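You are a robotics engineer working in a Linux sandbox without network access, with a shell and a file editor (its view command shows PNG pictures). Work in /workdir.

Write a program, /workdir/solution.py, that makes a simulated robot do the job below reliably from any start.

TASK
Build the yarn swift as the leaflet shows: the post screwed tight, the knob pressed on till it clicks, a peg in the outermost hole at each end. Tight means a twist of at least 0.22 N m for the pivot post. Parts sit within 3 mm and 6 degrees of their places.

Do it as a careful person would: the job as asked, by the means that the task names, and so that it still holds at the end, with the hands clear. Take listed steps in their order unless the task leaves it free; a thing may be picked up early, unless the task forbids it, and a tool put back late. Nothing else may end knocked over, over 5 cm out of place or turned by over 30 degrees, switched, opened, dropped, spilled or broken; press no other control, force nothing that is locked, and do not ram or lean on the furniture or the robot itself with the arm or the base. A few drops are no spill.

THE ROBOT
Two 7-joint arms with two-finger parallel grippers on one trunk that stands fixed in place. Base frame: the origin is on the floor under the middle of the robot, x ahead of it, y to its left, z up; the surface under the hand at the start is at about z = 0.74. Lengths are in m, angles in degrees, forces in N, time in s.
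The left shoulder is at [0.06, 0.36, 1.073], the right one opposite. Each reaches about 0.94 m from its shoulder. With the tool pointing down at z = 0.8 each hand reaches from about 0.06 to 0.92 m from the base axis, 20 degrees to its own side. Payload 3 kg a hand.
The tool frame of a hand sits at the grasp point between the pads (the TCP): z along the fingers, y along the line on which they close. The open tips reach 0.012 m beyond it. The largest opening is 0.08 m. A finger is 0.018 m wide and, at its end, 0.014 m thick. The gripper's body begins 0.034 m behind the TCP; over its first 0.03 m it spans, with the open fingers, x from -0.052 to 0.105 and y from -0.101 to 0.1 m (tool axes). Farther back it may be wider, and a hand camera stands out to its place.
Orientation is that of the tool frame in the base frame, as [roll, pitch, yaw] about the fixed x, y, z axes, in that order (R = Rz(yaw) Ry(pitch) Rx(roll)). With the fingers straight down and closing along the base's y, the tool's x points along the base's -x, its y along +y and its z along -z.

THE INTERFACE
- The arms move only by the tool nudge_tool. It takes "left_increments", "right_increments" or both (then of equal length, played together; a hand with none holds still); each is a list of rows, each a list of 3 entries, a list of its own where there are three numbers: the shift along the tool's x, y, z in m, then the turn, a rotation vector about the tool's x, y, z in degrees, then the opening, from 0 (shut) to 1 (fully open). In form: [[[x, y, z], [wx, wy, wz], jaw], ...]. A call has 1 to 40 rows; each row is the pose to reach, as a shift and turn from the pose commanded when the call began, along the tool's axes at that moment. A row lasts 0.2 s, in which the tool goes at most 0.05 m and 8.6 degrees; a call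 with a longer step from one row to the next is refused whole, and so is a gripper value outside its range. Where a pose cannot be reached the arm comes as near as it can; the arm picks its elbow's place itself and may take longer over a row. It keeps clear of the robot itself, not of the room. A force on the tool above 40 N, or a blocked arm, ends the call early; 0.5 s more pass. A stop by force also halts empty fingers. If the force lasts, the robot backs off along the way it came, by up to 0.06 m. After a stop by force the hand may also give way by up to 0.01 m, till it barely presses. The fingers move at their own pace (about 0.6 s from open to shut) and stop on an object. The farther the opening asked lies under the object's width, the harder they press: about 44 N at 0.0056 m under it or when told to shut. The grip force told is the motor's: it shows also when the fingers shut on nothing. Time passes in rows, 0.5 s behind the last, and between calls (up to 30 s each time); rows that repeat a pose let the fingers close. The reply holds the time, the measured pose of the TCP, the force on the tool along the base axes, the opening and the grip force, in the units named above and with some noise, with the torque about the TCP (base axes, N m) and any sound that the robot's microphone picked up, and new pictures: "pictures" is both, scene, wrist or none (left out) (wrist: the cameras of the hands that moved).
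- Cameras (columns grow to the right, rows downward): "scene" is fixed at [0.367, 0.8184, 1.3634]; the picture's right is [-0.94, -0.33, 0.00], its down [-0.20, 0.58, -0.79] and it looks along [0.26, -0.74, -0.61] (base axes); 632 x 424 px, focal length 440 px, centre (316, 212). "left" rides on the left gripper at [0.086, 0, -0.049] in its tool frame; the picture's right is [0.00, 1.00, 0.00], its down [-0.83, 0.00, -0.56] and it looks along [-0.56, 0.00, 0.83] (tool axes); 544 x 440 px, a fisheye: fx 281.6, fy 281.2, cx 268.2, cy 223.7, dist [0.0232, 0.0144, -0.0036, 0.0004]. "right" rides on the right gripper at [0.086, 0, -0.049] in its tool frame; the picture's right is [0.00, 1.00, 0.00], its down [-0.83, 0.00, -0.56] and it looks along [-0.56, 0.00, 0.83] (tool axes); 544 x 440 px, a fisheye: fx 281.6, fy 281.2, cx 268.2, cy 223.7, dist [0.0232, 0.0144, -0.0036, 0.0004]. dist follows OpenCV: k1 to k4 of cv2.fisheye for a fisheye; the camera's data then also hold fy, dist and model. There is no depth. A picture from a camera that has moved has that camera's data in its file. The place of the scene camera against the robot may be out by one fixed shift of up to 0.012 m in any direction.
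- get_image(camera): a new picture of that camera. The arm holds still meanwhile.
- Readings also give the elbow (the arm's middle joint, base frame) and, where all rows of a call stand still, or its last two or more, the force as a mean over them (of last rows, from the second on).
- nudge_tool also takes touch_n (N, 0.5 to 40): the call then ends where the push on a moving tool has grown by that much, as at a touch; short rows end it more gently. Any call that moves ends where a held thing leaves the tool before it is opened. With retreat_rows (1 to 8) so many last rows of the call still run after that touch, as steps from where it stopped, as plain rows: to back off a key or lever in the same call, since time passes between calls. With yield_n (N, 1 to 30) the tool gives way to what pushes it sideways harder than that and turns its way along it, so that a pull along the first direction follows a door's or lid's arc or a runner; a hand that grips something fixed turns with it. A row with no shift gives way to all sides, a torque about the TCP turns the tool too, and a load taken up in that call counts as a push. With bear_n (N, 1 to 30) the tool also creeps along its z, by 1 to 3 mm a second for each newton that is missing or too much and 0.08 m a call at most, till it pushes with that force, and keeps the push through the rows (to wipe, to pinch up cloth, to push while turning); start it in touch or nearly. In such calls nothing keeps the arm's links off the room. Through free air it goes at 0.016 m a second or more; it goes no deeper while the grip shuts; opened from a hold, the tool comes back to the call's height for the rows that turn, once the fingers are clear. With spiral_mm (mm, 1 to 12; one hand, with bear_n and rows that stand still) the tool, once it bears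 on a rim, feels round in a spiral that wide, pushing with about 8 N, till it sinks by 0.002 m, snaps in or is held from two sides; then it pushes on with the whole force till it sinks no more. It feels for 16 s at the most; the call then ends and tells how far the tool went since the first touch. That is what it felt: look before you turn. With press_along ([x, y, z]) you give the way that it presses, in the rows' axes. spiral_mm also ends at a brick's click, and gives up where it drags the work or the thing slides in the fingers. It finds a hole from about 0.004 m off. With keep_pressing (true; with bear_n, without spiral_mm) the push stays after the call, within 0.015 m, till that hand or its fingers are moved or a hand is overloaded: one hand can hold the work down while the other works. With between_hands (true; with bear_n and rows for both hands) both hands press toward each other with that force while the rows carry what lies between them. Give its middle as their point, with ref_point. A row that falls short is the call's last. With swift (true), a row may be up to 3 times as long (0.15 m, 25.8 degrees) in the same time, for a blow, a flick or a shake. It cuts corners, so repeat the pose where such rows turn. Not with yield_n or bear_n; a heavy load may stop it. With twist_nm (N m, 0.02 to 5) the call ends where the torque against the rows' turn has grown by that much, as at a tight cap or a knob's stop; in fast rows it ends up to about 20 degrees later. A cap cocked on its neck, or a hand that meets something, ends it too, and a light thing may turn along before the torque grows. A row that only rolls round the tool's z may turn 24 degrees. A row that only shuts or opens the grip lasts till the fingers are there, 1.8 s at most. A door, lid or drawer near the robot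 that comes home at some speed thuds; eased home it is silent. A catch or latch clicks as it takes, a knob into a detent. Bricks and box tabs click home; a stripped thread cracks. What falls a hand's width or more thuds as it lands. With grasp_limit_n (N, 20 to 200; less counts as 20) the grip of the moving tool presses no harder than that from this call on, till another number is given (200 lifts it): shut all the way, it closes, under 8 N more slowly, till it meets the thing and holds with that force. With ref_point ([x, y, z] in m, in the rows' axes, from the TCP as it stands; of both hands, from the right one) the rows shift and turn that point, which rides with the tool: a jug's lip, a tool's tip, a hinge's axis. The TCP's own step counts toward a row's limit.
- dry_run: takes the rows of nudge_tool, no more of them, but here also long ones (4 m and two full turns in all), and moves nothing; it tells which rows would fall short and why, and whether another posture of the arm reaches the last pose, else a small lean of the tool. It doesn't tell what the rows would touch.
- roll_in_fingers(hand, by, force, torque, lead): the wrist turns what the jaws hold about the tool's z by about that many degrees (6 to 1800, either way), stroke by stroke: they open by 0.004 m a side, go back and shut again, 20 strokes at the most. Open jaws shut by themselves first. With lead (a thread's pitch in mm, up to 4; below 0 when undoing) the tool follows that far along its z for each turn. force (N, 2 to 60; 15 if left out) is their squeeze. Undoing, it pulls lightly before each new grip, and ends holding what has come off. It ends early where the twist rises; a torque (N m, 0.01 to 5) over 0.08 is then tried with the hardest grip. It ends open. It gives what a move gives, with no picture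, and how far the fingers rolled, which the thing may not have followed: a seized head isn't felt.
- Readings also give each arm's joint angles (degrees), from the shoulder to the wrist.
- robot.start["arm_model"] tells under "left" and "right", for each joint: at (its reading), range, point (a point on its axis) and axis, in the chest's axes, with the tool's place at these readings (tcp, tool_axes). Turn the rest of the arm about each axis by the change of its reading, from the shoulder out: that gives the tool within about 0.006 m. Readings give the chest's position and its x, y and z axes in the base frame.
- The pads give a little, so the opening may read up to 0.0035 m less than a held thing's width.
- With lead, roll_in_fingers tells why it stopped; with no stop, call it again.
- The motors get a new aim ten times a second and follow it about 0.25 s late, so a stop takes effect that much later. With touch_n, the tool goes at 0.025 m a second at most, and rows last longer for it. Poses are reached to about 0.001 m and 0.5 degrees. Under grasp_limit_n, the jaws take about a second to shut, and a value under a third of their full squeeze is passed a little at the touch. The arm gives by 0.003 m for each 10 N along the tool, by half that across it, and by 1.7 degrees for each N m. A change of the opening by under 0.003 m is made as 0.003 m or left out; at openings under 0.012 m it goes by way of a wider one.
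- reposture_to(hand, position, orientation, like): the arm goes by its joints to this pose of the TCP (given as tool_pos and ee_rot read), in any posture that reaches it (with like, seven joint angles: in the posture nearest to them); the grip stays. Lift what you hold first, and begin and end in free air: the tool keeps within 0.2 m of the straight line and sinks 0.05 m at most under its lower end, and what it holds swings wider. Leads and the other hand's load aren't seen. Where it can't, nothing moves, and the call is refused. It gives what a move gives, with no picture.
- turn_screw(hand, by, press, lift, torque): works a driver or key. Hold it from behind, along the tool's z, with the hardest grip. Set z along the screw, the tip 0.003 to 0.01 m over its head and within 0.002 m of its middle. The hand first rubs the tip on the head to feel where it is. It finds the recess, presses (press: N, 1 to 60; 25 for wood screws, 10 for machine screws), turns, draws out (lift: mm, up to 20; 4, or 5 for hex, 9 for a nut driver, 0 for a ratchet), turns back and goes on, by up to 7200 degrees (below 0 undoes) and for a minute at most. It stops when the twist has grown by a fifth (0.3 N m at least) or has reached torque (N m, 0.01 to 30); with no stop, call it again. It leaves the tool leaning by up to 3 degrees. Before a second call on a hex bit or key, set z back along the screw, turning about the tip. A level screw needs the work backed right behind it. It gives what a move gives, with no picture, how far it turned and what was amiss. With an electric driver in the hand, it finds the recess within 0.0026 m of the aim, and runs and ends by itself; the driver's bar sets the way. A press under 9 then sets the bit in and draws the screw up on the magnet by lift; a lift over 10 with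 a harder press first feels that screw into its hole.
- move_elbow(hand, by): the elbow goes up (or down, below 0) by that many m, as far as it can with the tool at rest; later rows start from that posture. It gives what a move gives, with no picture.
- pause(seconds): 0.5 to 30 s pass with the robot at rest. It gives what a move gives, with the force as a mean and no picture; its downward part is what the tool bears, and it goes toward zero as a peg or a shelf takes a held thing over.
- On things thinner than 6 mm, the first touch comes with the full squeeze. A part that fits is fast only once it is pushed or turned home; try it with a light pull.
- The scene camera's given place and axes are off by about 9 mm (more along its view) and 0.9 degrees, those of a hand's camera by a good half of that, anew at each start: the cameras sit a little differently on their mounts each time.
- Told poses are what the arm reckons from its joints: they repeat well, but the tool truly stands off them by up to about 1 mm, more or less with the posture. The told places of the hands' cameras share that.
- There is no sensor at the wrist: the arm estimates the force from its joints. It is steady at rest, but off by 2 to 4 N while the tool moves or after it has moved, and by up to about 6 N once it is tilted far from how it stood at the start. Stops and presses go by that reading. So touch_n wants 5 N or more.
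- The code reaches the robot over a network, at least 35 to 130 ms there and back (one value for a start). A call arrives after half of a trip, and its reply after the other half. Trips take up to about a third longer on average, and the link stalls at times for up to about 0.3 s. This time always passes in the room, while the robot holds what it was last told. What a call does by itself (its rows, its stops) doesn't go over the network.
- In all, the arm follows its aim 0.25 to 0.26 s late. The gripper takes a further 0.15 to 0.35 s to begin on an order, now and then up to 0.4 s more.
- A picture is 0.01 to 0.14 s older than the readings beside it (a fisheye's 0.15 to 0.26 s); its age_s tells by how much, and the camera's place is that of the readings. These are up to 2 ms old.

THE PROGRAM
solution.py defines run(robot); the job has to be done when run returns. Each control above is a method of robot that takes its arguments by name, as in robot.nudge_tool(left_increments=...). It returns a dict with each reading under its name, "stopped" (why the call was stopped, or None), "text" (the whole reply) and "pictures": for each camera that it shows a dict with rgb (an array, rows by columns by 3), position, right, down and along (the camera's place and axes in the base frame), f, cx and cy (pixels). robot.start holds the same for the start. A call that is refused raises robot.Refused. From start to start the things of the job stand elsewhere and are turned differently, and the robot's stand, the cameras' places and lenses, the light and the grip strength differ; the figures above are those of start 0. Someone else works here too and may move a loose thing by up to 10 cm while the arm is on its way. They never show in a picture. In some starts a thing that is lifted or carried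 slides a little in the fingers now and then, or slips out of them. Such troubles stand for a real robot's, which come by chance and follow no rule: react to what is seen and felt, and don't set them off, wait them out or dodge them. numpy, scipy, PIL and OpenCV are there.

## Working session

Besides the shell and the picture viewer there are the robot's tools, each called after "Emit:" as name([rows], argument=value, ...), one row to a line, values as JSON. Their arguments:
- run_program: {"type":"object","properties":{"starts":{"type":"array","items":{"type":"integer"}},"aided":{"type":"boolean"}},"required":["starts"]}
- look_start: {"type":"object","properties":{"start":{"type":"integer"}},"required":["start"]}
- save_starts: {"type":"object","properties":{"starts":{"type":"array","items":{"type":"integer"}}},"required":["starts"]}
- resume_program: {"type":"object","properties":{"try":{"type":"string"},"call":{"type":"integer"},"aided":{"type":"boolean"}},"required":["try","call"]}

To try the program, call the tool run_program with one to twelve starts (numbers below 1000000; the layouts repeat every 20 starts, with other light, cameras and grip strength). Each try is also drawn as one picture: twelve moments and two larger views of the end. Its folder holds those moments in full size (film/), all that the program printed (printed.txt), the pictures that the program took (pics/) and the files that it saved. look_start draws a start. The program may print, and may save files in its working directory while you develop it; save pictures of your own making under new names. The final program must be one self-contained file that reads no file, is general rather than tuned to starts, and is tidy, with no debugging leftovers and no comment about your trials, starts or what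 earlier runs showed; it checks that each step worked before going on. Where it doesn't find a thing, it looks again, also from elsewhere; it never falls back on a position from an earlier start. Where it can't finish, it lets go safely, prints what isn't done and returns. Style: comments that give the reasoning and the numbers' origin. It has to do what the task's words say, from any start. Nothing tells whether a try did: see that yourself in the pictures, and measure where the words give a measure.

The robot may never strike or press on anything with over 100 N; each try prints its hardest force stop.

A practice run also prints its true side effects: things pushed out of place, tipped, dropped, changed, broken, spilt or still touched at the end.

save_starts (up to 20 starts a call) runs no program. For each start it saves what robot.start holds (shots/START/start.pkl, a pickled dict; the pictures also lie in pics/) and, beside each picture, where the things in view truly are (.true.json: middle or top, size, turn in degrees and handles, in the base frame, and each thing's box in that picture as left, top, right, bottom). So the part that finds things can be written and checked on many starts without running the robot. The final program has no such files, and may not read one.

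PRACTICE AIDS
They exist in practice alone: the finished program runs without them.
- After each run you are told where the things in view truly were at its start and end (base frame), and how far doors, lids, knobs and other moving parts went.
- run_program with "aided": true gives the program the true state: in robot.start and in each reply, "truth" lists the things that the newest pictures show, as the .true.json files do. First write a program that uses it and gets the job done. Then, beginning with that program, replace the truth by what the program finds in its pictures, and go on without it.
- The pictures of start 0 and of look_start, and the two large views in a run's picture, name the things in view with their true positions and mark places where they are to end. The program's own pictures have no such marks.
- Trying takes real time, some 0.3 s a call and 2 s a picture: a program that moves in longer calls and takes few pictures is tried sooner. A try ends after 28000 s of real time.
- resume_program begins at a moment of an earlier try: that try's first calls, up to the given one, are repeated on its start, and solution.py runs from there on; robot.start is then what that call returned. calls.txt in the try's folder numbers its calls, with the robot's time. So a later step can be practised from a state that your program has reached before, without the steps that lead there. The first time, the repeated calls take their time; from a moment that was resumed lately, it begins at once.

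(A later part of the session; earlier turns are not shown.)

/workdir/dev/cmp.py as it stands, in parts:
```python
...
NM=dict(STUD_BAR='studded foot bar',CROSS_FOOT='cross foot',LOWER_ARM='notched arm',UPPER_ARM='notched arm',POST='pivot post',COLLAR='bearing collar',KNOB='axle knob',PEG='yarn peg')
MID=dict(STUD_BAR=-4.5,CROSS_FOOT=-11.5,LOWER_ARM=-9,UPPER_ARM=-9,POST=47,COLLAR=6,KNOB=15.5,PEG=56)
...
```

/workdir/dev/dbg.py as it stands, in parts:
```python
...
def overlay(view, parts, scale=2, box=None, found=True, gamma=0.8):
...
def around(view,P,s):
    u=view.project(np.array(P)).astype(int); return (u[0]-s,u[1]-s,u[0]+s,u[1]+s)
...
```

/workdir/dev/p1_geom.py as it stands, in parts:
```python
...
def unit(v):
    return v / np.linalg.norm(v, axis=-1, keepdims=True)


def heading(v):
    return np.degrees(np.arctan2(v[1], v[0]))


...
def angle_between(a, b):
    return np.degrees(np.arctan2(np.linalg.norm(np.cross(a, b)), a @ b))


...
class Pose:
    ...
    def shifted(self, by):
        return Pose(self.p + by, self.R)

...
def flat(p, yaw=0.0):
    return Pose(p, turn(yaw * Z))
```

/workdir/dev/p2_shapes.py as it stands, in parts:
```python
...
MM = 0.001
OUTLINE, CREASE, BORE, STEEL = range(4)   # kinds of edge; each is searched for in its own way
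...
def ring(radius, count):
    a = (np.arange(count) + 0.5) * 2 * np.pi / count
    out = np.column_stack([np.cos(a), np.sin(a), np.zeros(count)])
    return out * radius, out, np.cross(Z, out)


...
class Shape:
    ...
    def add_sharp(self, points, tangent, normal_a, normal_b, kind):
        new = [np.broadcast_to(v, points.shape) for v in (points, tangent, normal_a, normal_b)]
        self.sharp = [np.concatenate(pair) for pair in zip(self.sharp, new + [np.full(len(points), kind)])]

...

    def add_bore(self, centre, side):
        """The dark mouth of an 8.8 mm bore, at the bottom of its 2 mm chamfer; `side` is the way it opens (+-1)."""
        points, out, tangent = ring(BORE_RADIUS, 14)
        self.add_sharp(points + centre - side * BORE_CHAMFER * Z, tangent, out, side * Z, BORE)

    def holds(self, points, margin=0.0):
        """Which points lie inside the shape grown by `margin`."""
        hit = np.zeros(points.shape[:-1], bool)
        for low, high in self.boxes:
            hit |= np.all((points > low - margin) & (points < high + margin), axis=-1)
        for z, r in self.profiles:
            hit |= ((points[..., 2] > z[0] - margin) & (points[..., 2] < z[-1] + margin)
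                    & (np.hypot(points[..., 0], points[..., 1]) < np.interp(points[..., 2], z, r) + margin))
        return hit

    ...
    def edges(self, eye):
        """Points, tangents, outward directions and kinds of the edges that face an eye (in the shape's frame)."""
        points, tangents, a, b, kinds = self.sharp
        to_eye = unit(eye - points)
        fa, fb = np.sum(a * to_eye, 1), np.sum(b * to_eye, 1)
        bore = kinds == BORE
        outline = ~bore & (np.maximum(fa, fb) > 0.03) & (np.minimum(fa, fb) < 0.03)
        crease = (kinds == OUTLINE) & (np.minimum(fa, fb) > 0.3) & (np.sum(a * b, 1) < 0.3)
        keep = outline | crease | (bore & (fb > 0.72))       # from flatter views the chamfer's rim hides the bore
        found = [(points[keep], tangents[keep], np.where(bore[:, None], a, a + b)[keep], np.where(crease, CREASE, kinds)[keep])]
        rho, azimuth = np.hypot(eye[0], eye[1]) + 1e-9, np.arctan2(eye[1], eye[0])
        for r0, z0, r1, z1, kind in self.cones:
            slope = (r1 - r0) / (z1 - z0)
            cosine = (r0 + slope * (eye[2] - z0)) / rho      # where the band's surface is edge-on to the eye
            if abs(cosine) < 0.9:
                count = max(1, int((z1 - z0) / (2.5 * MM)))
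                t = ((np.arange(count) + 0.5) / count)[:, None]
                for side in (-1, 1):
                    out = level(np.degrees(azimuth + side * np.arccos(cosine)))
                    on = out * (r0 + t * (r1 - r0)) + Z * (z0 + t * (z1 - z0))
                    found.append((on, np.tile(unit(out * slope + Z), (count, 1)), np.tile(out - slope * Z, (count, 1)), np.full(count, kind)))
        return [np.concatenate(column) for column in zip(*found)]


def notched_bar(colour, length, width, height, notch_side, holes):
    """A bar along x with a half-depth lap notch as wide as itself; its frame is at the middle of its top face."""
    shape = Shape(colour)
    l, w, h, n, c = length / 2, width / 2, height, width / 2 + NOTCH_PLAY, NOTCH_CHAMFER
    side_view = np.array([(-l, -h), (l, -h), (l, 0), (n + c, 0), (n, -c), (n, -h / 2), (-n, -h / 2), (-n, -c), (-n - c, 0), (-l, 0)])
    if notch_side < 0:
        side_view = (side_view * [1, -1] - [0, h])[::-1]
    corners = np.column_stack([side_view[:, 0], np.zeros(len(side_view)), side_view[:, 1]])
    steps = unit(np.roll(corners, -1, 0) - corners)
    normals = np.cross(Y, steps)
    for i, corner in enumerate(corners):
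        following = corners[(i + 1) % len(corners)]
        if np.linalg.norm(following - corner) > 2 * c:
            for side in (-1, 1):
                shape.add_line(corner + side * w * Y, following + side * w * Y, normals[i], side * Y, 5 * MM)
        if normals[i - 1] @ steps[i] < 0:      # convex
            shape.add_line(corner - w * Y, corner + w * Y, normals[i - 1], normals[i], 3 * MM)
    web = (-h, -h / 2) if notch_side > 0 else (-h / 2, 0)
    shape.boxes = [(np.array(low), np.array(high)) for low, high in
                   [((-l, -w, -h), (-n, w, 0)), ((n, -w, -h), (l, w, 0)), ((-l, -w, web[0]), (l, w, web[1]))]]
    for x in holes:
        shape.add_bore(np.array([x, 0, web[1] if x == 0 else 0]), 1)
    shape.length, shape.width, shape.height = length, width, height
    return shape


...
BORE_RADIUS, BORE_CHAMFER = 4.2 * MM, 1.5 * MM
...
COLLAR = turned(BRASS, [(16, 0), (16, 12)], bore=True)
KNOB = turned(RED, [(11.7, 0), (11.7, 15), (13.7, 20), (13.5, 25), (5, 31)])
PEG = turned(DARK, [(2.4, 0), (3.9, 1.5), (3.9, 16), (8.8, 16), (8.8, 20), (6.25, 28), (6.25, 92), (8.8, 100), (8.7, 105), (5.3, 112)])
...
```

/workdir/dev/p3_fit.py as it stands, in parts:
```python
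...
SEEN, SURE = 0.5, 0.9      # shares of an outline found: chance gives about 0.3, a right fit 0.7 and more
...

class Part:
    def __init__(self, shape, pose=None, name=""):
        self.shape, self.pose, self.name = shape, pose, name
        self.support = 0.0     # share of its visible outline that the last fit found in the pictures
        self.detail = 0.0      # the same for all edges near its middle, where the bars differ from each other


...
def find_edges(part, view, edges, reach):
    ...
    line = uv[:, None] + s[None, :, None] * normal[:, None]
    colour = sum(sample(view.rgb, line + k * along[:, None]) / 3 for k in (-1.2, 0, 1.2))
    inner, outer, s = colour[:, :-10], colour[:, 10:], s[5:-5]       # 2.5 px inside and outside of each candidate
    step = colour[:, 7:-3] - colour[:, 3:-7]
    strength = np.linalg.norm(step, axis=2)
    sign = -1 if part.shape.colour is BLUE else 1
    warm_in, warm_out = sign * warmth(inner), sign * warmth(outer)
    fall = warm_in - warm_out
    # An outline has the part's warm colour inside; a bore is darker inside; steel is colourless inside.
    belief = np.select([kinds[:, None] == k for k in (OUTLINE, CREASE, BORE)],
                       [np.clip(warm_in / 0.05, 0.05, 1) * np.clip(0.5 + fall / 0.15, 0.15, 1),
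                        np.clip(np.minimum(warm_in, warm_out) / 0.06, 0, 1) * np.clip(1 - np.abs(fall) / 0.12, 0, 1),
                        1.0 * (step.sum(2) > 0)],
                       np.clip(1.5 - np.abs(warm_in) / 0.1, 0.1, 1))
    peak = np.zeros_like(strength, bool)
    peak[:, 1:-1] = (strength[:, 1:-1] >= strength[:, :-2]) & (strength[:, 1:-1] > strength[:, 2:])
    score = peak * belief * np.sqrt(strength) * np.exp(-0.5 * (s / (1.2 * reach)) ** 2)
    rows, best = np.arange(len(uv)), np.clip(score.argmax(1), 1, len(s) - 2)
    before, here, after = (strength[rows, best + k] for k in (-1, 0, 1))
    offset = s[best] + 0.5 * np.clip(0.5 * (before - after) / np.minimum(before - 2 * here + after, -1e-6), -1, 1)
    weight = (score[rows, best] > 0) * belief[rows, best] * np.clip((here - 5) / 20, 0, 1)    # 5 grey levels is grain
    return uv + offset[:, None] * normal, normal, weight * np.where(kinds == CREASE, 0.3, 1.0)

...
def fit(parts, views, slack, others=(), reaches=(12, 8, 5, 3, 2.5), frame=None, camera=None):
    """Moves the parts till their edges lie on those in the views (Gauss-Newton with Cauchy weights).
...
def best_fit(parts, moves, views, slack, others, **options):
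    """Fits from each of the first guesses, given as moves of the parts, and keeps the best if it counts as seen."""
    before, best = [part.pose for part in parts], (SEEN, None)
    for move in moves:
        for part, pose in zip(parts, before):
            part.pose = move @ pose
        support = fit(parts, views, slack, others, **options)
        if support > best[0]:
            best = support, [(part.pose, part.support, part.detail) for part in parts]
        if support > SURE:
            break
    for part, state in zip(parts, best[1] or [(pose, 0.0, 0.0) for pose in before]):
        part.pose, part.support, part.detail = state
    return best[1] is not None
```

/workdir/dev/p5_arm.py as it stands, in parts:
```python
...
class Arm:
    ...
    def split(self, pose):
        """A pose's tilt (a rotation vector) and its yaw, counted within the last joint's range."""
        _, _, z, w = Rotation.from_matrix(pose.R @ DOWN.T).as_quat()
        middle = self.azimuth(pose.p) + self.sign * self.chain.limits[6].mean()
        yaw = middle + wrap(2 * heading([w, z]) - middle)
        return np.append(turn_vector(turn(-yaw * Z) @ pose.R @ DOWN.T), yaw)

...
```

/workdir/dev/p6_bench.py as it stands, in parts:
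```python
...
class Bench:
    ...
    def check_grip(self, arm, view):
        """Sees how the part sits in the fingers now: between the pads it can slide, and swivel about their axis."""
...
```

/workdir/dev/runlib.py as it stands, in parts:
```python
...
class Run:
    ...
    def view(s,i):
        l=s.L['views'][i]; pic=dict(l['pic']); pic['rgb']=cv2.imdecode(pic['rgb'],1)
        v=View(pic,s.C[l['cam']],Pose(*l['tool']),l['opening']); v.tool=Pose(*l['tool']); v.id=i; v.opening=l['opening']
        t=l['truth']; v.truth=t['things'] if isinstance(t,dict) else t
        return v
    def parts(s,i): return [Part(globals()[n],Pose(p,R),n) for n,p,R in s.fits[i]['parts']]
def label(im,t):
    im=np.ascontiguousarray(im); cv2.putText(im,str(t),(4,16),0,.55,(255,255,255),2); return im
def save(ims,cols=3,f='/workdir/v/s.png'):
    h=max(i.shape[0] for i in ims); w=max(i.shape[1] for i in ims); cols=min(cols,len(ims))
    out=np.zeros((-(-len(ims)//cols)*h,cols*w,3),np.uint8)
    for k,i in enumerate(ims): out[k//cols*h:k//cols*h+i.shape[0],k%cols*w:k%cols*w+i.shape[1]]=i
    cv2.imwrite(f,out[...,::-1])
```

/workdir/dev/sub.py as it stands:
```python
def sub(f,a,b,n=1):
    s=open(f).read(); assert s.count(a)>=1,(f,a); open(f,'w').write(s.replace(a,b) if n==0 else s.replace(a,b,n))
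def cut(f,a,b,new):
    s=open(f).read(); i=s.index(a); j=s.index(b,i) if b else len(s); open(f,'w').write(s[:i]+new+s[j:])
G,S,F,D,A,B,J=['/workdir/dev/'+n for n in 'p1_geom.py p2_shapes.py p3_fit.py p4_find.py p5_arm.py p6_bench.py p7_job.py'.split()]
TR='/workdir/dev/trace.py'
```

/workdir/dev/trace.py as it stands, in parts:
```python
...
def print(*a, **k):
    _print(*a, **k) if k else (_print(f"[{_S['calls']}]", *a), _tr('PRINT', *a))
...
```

```bash
cd /workdir; for s in 40 41 42 47 48 58 59; do echo == $s; grep -E "sink short|take |heard|PRINT" runs/021_start$s/trace.txt | awk '/take/{n=$5" "$6} /sink/{if($6>2.8)print n,$6,$8,$10,$11,$12} /heard/{print $1,$5,$6}' | tr '\n' ';'; echo; done; python - <<'E'
exec(open('/workdir/dev/runlib.py').read())
r=Run('58')
for i in 26,27,28,29:
    v=r.view(i);print(i,v.tool.p*1000,[{k:t[k] for k in ('centre','yaw','tilt','foot_top_z')} for t in v.truth if t['name'] in('pivot post',)])
E
grep -B8 -A2 "heard: pop" runs/021_*/trace.txt | cut -c27-220
```

```text
== 40
knob at 13.5 5.1 [ 0.5 -0.1];knob at 15.1 2.8 [0.5 0.1] [649.6;knob at 3.6 3.1 [ 0.2 -0.2];[388 ['heard: snap'];
== 41
upper arm 21.8 2.9 [ 0.9 -0.4];knob at 15.6 3.1 [ 0.5 -0.6];knob at 15.9 3.5 [ 0.7 -0.1];knob at 4.4 3.9 [-0.4 -0.1] [606.4;[344 ['heard: snap'];
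== 42
collar at 44.7 4.6 [ 0.1 -0.9];collar at 43.0 3.0 [-0.9 0.2] [571.8;upper arm 20.7 5.8 [-0.4 0. ];upper arm 22.6 3.6 [-0.5 -0.4] [602.7;knob at 11.6 3.1 [-0.8 0.5] [569.8;knob at 14.4 5.8 [0.2 0.2] [572.9;knob at 3.7 3.2 [0.8 0.7] [569.1;[487 ['heard: snap'];
== 47
collar at 34.6 2.7 [0.2 0.2] [593.4;collar at 43.1 3.0 [-0.7 0.3] [594.1;knob at 12.6 4.0 [ 0.2 -0.1];knob at 13.3 4.6 [ 0.9 -0.6];[566 ['heard: snap'];
== 48
knob at 3.2 2.6 [-0.4 0. ];[397 ['heard: snap'];
== 58
post at 15.7 5.8 [0.9 0.8] [639.3;post at 11.5 5.6 [-0.1 -0.1] [493.;knob at 14.2 5.6 [0.7 0.9] [636.6;knob at 15.1 2.7 [0.5 0.2] [639.;knob at 3.7 3.3 [0.2 0.2] [634.6;[438 ['heard: snap'];
== 59
cross foot 3.6 1.6 [ 0.6 -0.3];cross foot 26.6 2.6 [ 0.3 -0.5];upper arm 20.5 5.5 [0.2 0.3] [600.6;upper arm 23.0 3.8 [0. 0.3] [602.6;knob at 14.3 5.8 [-0.3 0.3] [574.7;knob at 15.6 3.0 [-0.2 -0.5] [577.2;knob at 4.1 3.4 [-0.5 0.3] [572.9;[415 ['heard: snap'];[484 ['heard: pop'];[485 ['heard: snap'];
26 [631.6  16.8 872.3] [{'centre': [0.631, 0.016, 0.849], 'yaw': -85.0, 'tilt': 0, 'foot_top_z': [0.802, 0.896]}]
27 [638.7  14.8 865.4] [{'centre': [0.637, 0.015, 0.842], 'yaw': -84.0, 'tilt': 3, 'foot_top_z': [0.794, 0.89]}]
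28 [ 450.2  219.7 1059.8] [{'centre': [0.487, 0.134, 0.787], 'yaw': -78.0, 'tilt': 0, 'foot_top_z': [0.74, 0.834]}]
29 [ 720.    60.  1059.7] [{'centre': [0.487, 0.134, 0.787], 'yaw': -78.0, 'tilt': 0, 'foot_top_z': [0.74, 0.834]}]
-[471 t998 c203] choose_grip peg cost 0.0 right [ 0.  0. 82.] y180.0 up[0. 0.] firm True
-[471 t998 c204] choose_grip peg cost 0.0 right [ 0.  0. 82.] y180.0 up[0. 0.] firm True
-[473 t1002 c204] fit#96 pick<add [97] True PEG [ 683.7 -170.4  747.2] y1.8 up[0. 0.] 0.83
-[475 t1006 c204] reach_down err [0.2 0.1 0.4]
-[477 t1010 c204] take peg at [ 683.7 -170.4  829.2] y-178.2 up[-0. -0.] opening 12.9 grip [ 0.3  0.3 82.4] y-179.9 up[-0.1 -0.2] j [  0.7  35.3  17.7 103.6 -15.1  43.4  24.5]
-[479 t1014 c205] fit#97 check_grip<g [98] True PEG [432.4  38.7 869.8] y2.0 up[-2.5 -0. ] 0.97
-[479 t1014 c205] check_grip opening 12.9 grip [ 0.7  0.2 80.3] y-179.9 up[ 2.2 -0.1]
-[479 t1014 c205] fit#98 track_arms<track [98] True POST [574.3 125.8 761.9] y-57.6 up[ 0.1 -0.1] 0.93 0.27 0.89 0.80 1.00 1.00 1.00 0.00
:[484 t1020 c205] nudge_tool ['heard: pop'] None
-[484 t1020 c205] sink short -0.7 lag -0.7 err [-0.1  0.5] [438.8  38.1 909.5] y-177.8 up[-2.2 -0.4] j [ 17.2  16.2  29.2 125.5  -9.7  42.5  50.7] F [-2.  -1.8 -3.1]
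-[485 t1022 c205] nudge_tool ['heard: snap'] None
```

```bash
cd /workdir; cp -r dev dev_v1; python - <<'E'
exec(open('dev/sub.py').read())
cut(S,"    def add_bore(","    def holds(",'''    def add_bore(self, centre, side):
        """The two rims of a bore's chamfer; `side` is the way it opens (+-1)."""
        points, out, tangent = ring(BORE_RADIUS, 18)
        chamfer = unit(side * Z - out)
        self.add_sharp(centre + points + BORE_CHAMFER * out, tangent, chamfer, side * Z, BORE)
        self.add_sharp(centre + points - BORE_CHAMFER * side * Z, tangent, -out, chamfer, BORE)

''')
cut(S,"        bore = kinds == BORE","        rho, azimuth",'''        outline = (np.maximum(fa, fb) > 0.03) & (np.minimum(fa, fb) < 0.03)
        crease = (kinds == OUTLINE) & (np.minimum(fa, fb) > 0.3) & (np.sum(a * b, 1) < 0.3)
        # A bore's dark mouth is bounded by the chamfer's inner rim, or by its outer rim where that hides the chamfer.
        mouth = (to_eye[:, 2] * np.sign(b[:, 2]) > 0.45) & (fb > 0.03) & (outline | (a[:, 2] == 0))
        keep = np.where(kinds == BORE, mouth, outline | crease)
        found = [(points[keep], tangents[keep], (a + b * outline[:, None])[keep], np.where(crease, CREASE, kinds)[keep])]
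''')
sub(S,'''        shape.add_bore(np.array([x, 0, web[1] if x == 0 else 0]), 1)
''','''        for side, z in zip((-1, 1), web if x == 0 else (-h, 0)):
            shape.add_bore(np.array([x, 0, z]), side)
''')
sub(F,'''class Part:''','''def yellowness(rgb):
    """Positive for the pale wood and the brass, negative for the dark wood and the knob."""
    return np.log(rgb + 4) @ (-1, 2, -1)


class Part:''')
cut(F,"    # An outline has the part's warm","    peak = np.zeros_like",'''    (red, yellow, _), _ = part.shape.colour
    hue_in, hue_out = (np.sign(yellow - red) * yellowness(side) for side in (inner, outer))
    # An outline has the part's colour on its inner side; a bore is darker than its rim or shows the table; steel is grey.
    belief = np.select([kinds[:, None] == k for k in (OUTLINE, CREASE, BORE)],
                       [np.clip(np.minimum(warm_in / 0.05, 1.2 + hue_in / 0.1), 0.05, 1)
                        * np.clip(0.5 + np.maximum(fall / 0.15, (hue_in - hue_out - 0.1) / 0.3), 0.15, 1),
                        np.clip(np.minimum(warm_in, warm_out) / 0.06, 0, 1) * np.clip(1 - np.abs(fall) / 0.12, 0, 1),
                        np.clip(warm_in / 0.05, 0.1, 1) * ((step.sum(2) < 0) | (fall > 0.05))],
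                       np.clip(1.5 - np.abs(warm_in) / 0.1, 0.1, 1))
''')
cut(F,"    before, best = [part.pose","    for part, state in",'''    before, best = [part.pose for part in parts], (0, None)
    for move in moves:
        for part, pose in zip(parts, before):
            part.pose = move @ pose
        support = fit(parts, views, slack, others, **options)
        merit = support + max(part.detail for part in parts) / 2
        if support > SEEN and merit > best[0] + 0.02:
            best = merit, [(part.pose, part.support, part.detail) for part in parts]
        if merit > 1.5 * SURE:
            break
''')
sub(S,"[(11.7, 0), (11.7, 15), (13.7, 20), (13.5, 25), (5, 31)]","[(12, 0), (12, 15), (14, 20), (14, 25), (5, 31)]")
E
cat > dev/t15.py <<'E'
# in-hand fit harness
exec(open('/workdir/dev/runlib.py').read())
exec(open('/workdir/dev/cmp.py').read().split('\n',3)[3].split('lim=')[0])
rng=np.random.default_rng(0); SL=float(os.environ.get('SLIDE',0)); only=os.environ.get('ONLY'); exec(os.environ.get('EX',''))
E={}; ims=[]
class B(Bench):
    def __init__(s): s.things=[]
for d in sys.argv[1:]:
    r=Run(d)
    for i,f in enumerate(r.fits):
        if f['who'][0]!='check_grip': continue
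        part=r.parts(i)[0]; n=part.name
        if only and n not in only: continue
        v=r.view(f['views'][0]); c=part.pose(MID[n]*MM*Z); T=[t for t in v.truth if t['name']==NM[n]]
        if not T: continue
        t=min(T,key=lambda t:np.linalg.norm(c-t['centre']))
        if t['tilt']!=(180 if n=='UPPER_ARM' else 0) or np.linalg.norm(c-t['centre'])>.02: continue
        true=flat(np.array(t['centre'])-MID[n]*MM*Z,heading(part.pose.R[:,0]))
        part.pose=true.shifted(v.tool.R@(rng.normal(size=3)*[.6,.3,.6]+rng.uniform(-1,1,3)*[SL,0,SL*.6])*MM)
        class arm: held=part; pose=v.tool
        try: B().check_grip(arm,v)
        except Setback: print('lost',d,i)
        e=(part.pose.p-true.p)@v.tool.R*1000; tilt=angle_between(part.pose.R[:,2],Z)
        E.setdefault(n,[]).append([*e,tilt,part.support*10,part.detail*10])
        if np.linalg.norm(e)>2.5: print(d,i,n,e,round(tilt),round(part.support,2),round(part.detail,2)); ims.append(label(overlay(v,[part],2,(120,170,420,440)),f'{d[-2:]}:{i}'))
for k in E: e=np.array(E[k]); print(k,len(e),e.mean(0),e.std(0))
if ims: save(ims[:6])
E
python dev/t15.py runs/021_*; SLIDE=10 python dev/t15.py runs/021_*
```

```text
runs/021_start41 51 KNOB [ 1.6  0.8 -2.2] 0 0.97 0.97
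runs/021_start41 53 KNOB [ 1.   0.9 -2.4] 0 0.97 0.97
runs/021_start41 55 KNOB [ 1.4  0.9 -2.2] 0 0.97 0.97
CROSS_FOOT 7 [-0.4  0.3 -0.8  0.2  8.4  8.9] [0.6 0.9 0.8 0.1 1.6 0.7]
POST 11 [ 0.3  0.2 -0.3  0.5  9.9  9.6] [0.4 0.4 0.4 0.3 0.1 0.4]
COLLAR 5 [ 0.   0.  -0.7  1.3  9.3  8.2] [0.4 0.3 0.7 1.5 0.8 1.1]
LOWER_ARM 5 [-0.4  0.  -0.2  0.2  8.8  9.3] [0.4 0.5 0.3 0.2 0.7 0.4]
KNOB 12 [ 0.8  0.1 -1.6  0.6  9.6  9.6] [0.4 0.6 0.5 0.5 0.3 0.3]
PEG 25 [-0.4  0.1 -0.3  1.1  9.5  9.5] [0.5 0.6 0.9 0.4 0.3 0.3]
UPPER_ARM 9 [-0.8  0.1 -0.3  0.2  9.5  9.7] [0.6 0.7 0.5 0.1 0.3 0.3]
runs/021_start41 53 KNOB [ 0.9  0.8 -2.9] 4 0.94 0.94
runs/021_start41 72 PEG [ 1.5  0.2 -3.1] 1 0.98 0.98
runs/021_start42 117 PEG [ 1.5  0.6 -1.9] 1 0.9 0.9
runs/021_start47 128 PEG [-1.7  0.6  1.9] 3 0.91 0.91
runs/021_start48 84 PEG [ 0.6 -0.7 -3. ] 3 0.93 0.93
CROSS_FOOT 7 [-0.3  0.3 -0.8  0.2  8.4  8.8] [0.6 0.9 0.8 0.1 1.6 0.6]
POST 11 [ 0.4  0.2 -0.4  0.9  9.9  9.6] [0.4 0.4 0.3 0.8 0.1 0.4]
COLLAR 5 [-0.4 -0.  -0.1  0.2  9.7  9. ] [0.3 0.3 0.5 0.2 0.4 0.5]
LOWER_ARM 5 [-0.4  0.  -0.1  0.2  8.7  9.3] [0.4 0.5 0.3 0.2 0.8 0.4]
KNOB 12 [ 0.7  0.1 -1.6  2.   9.5  9.5] [0.4 0.6 0.7 1.  0.3 0.3]
PEG 25 [-0.2  0.1 -0.7  1.5  9.4  9.4] [0.8 0.6 1.3 0.9 0.3 0.3]
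UPPER_ARM 9 [-0.8  0.1 -0.3  0.2  9.5  9.6] [0.5 0.7 0.5 0.1 0.3 0.5]
```

```bash
cd /workdir; python - <<'E'
exec(open('/workdir/dev/runlib.py').read())
ims=[]
for d in '41','40','59':
    r=Run(d)
    for w in 'check_grip','pick':
        i=next(i for i,f in enumerate(r.fits) if f['who'][0]==w and f['parts'][0][0]=='KNOB')
        v=r.view(r.fits[i]['views'][0]); p=r.parts(i)[0]; v.open[:]=1
        ims.append(overlay(v,[p],5 if w!='pick' else 8,around(v,p.pose(.015*Z),64 if w!='pick' else 40)))
save(ims)
E
```

```text
(no output)
```

View /workdir/v/s.png

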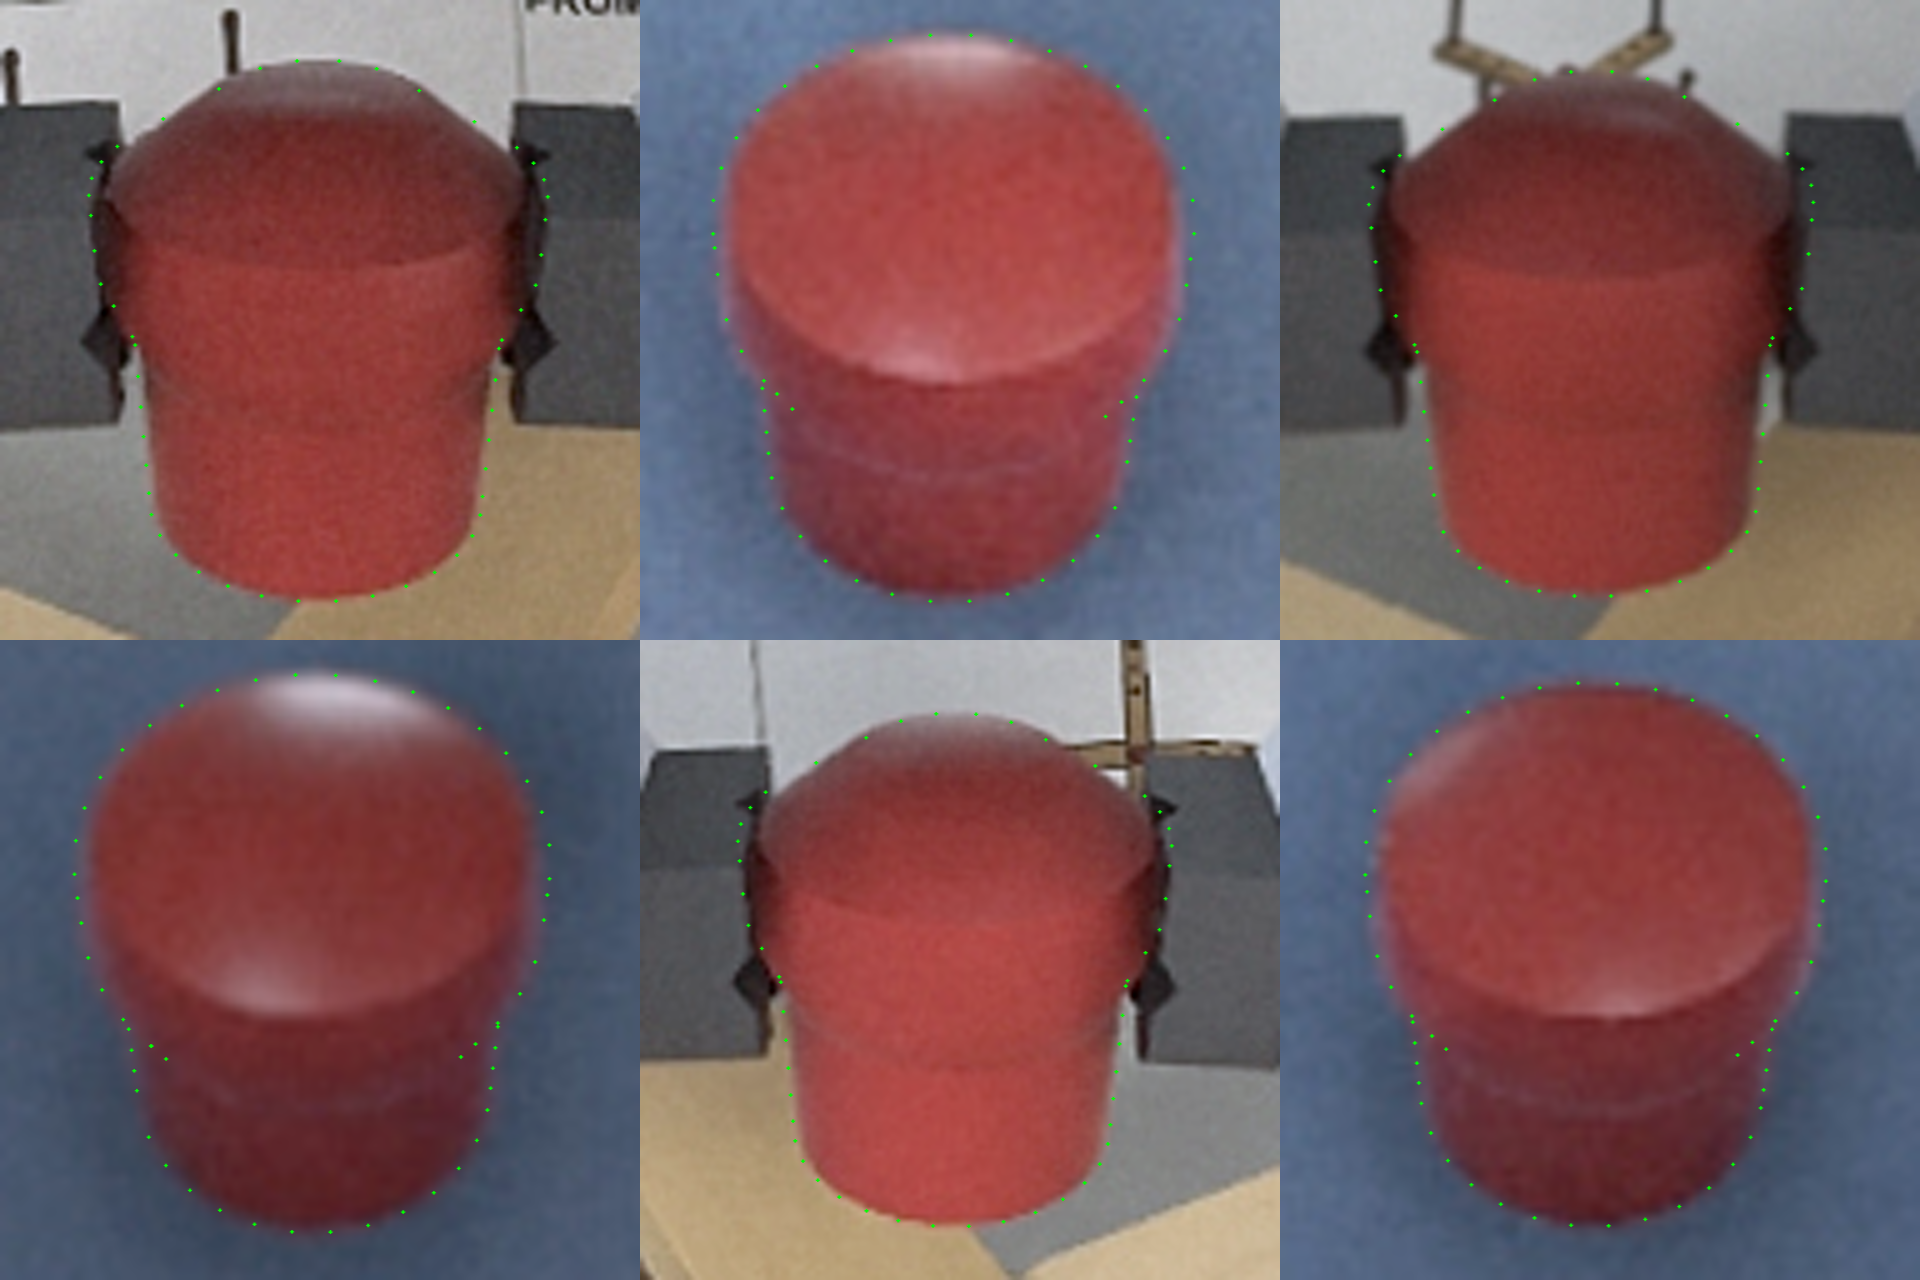

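```bash
cd /workdir && wc -l dev/p*.py dev/trace.py && cat dev/mk.sh
```

```text
   81 dev/p1_geom.py
  211 dev/p2_shapes.py
  219 dev/p3_fit.py
  121 dev/p4_find.py
  141 dev/p5_arm.py
  276 dev/p6_bench.py
  373 dev/p7_job.py
   64 dev/trace.py
 1486 total
#!/bin/sh
# mk.sh [final]
cd /workdir && cat dev/p[0-9]_*.py > solution.py
[ "$1" = final ] || cat dev/trace.py >> solution.py
python -c "import runpy;runpy.run_path('solution.py')" && rm -f trace.txt && wc -l solution.py
```

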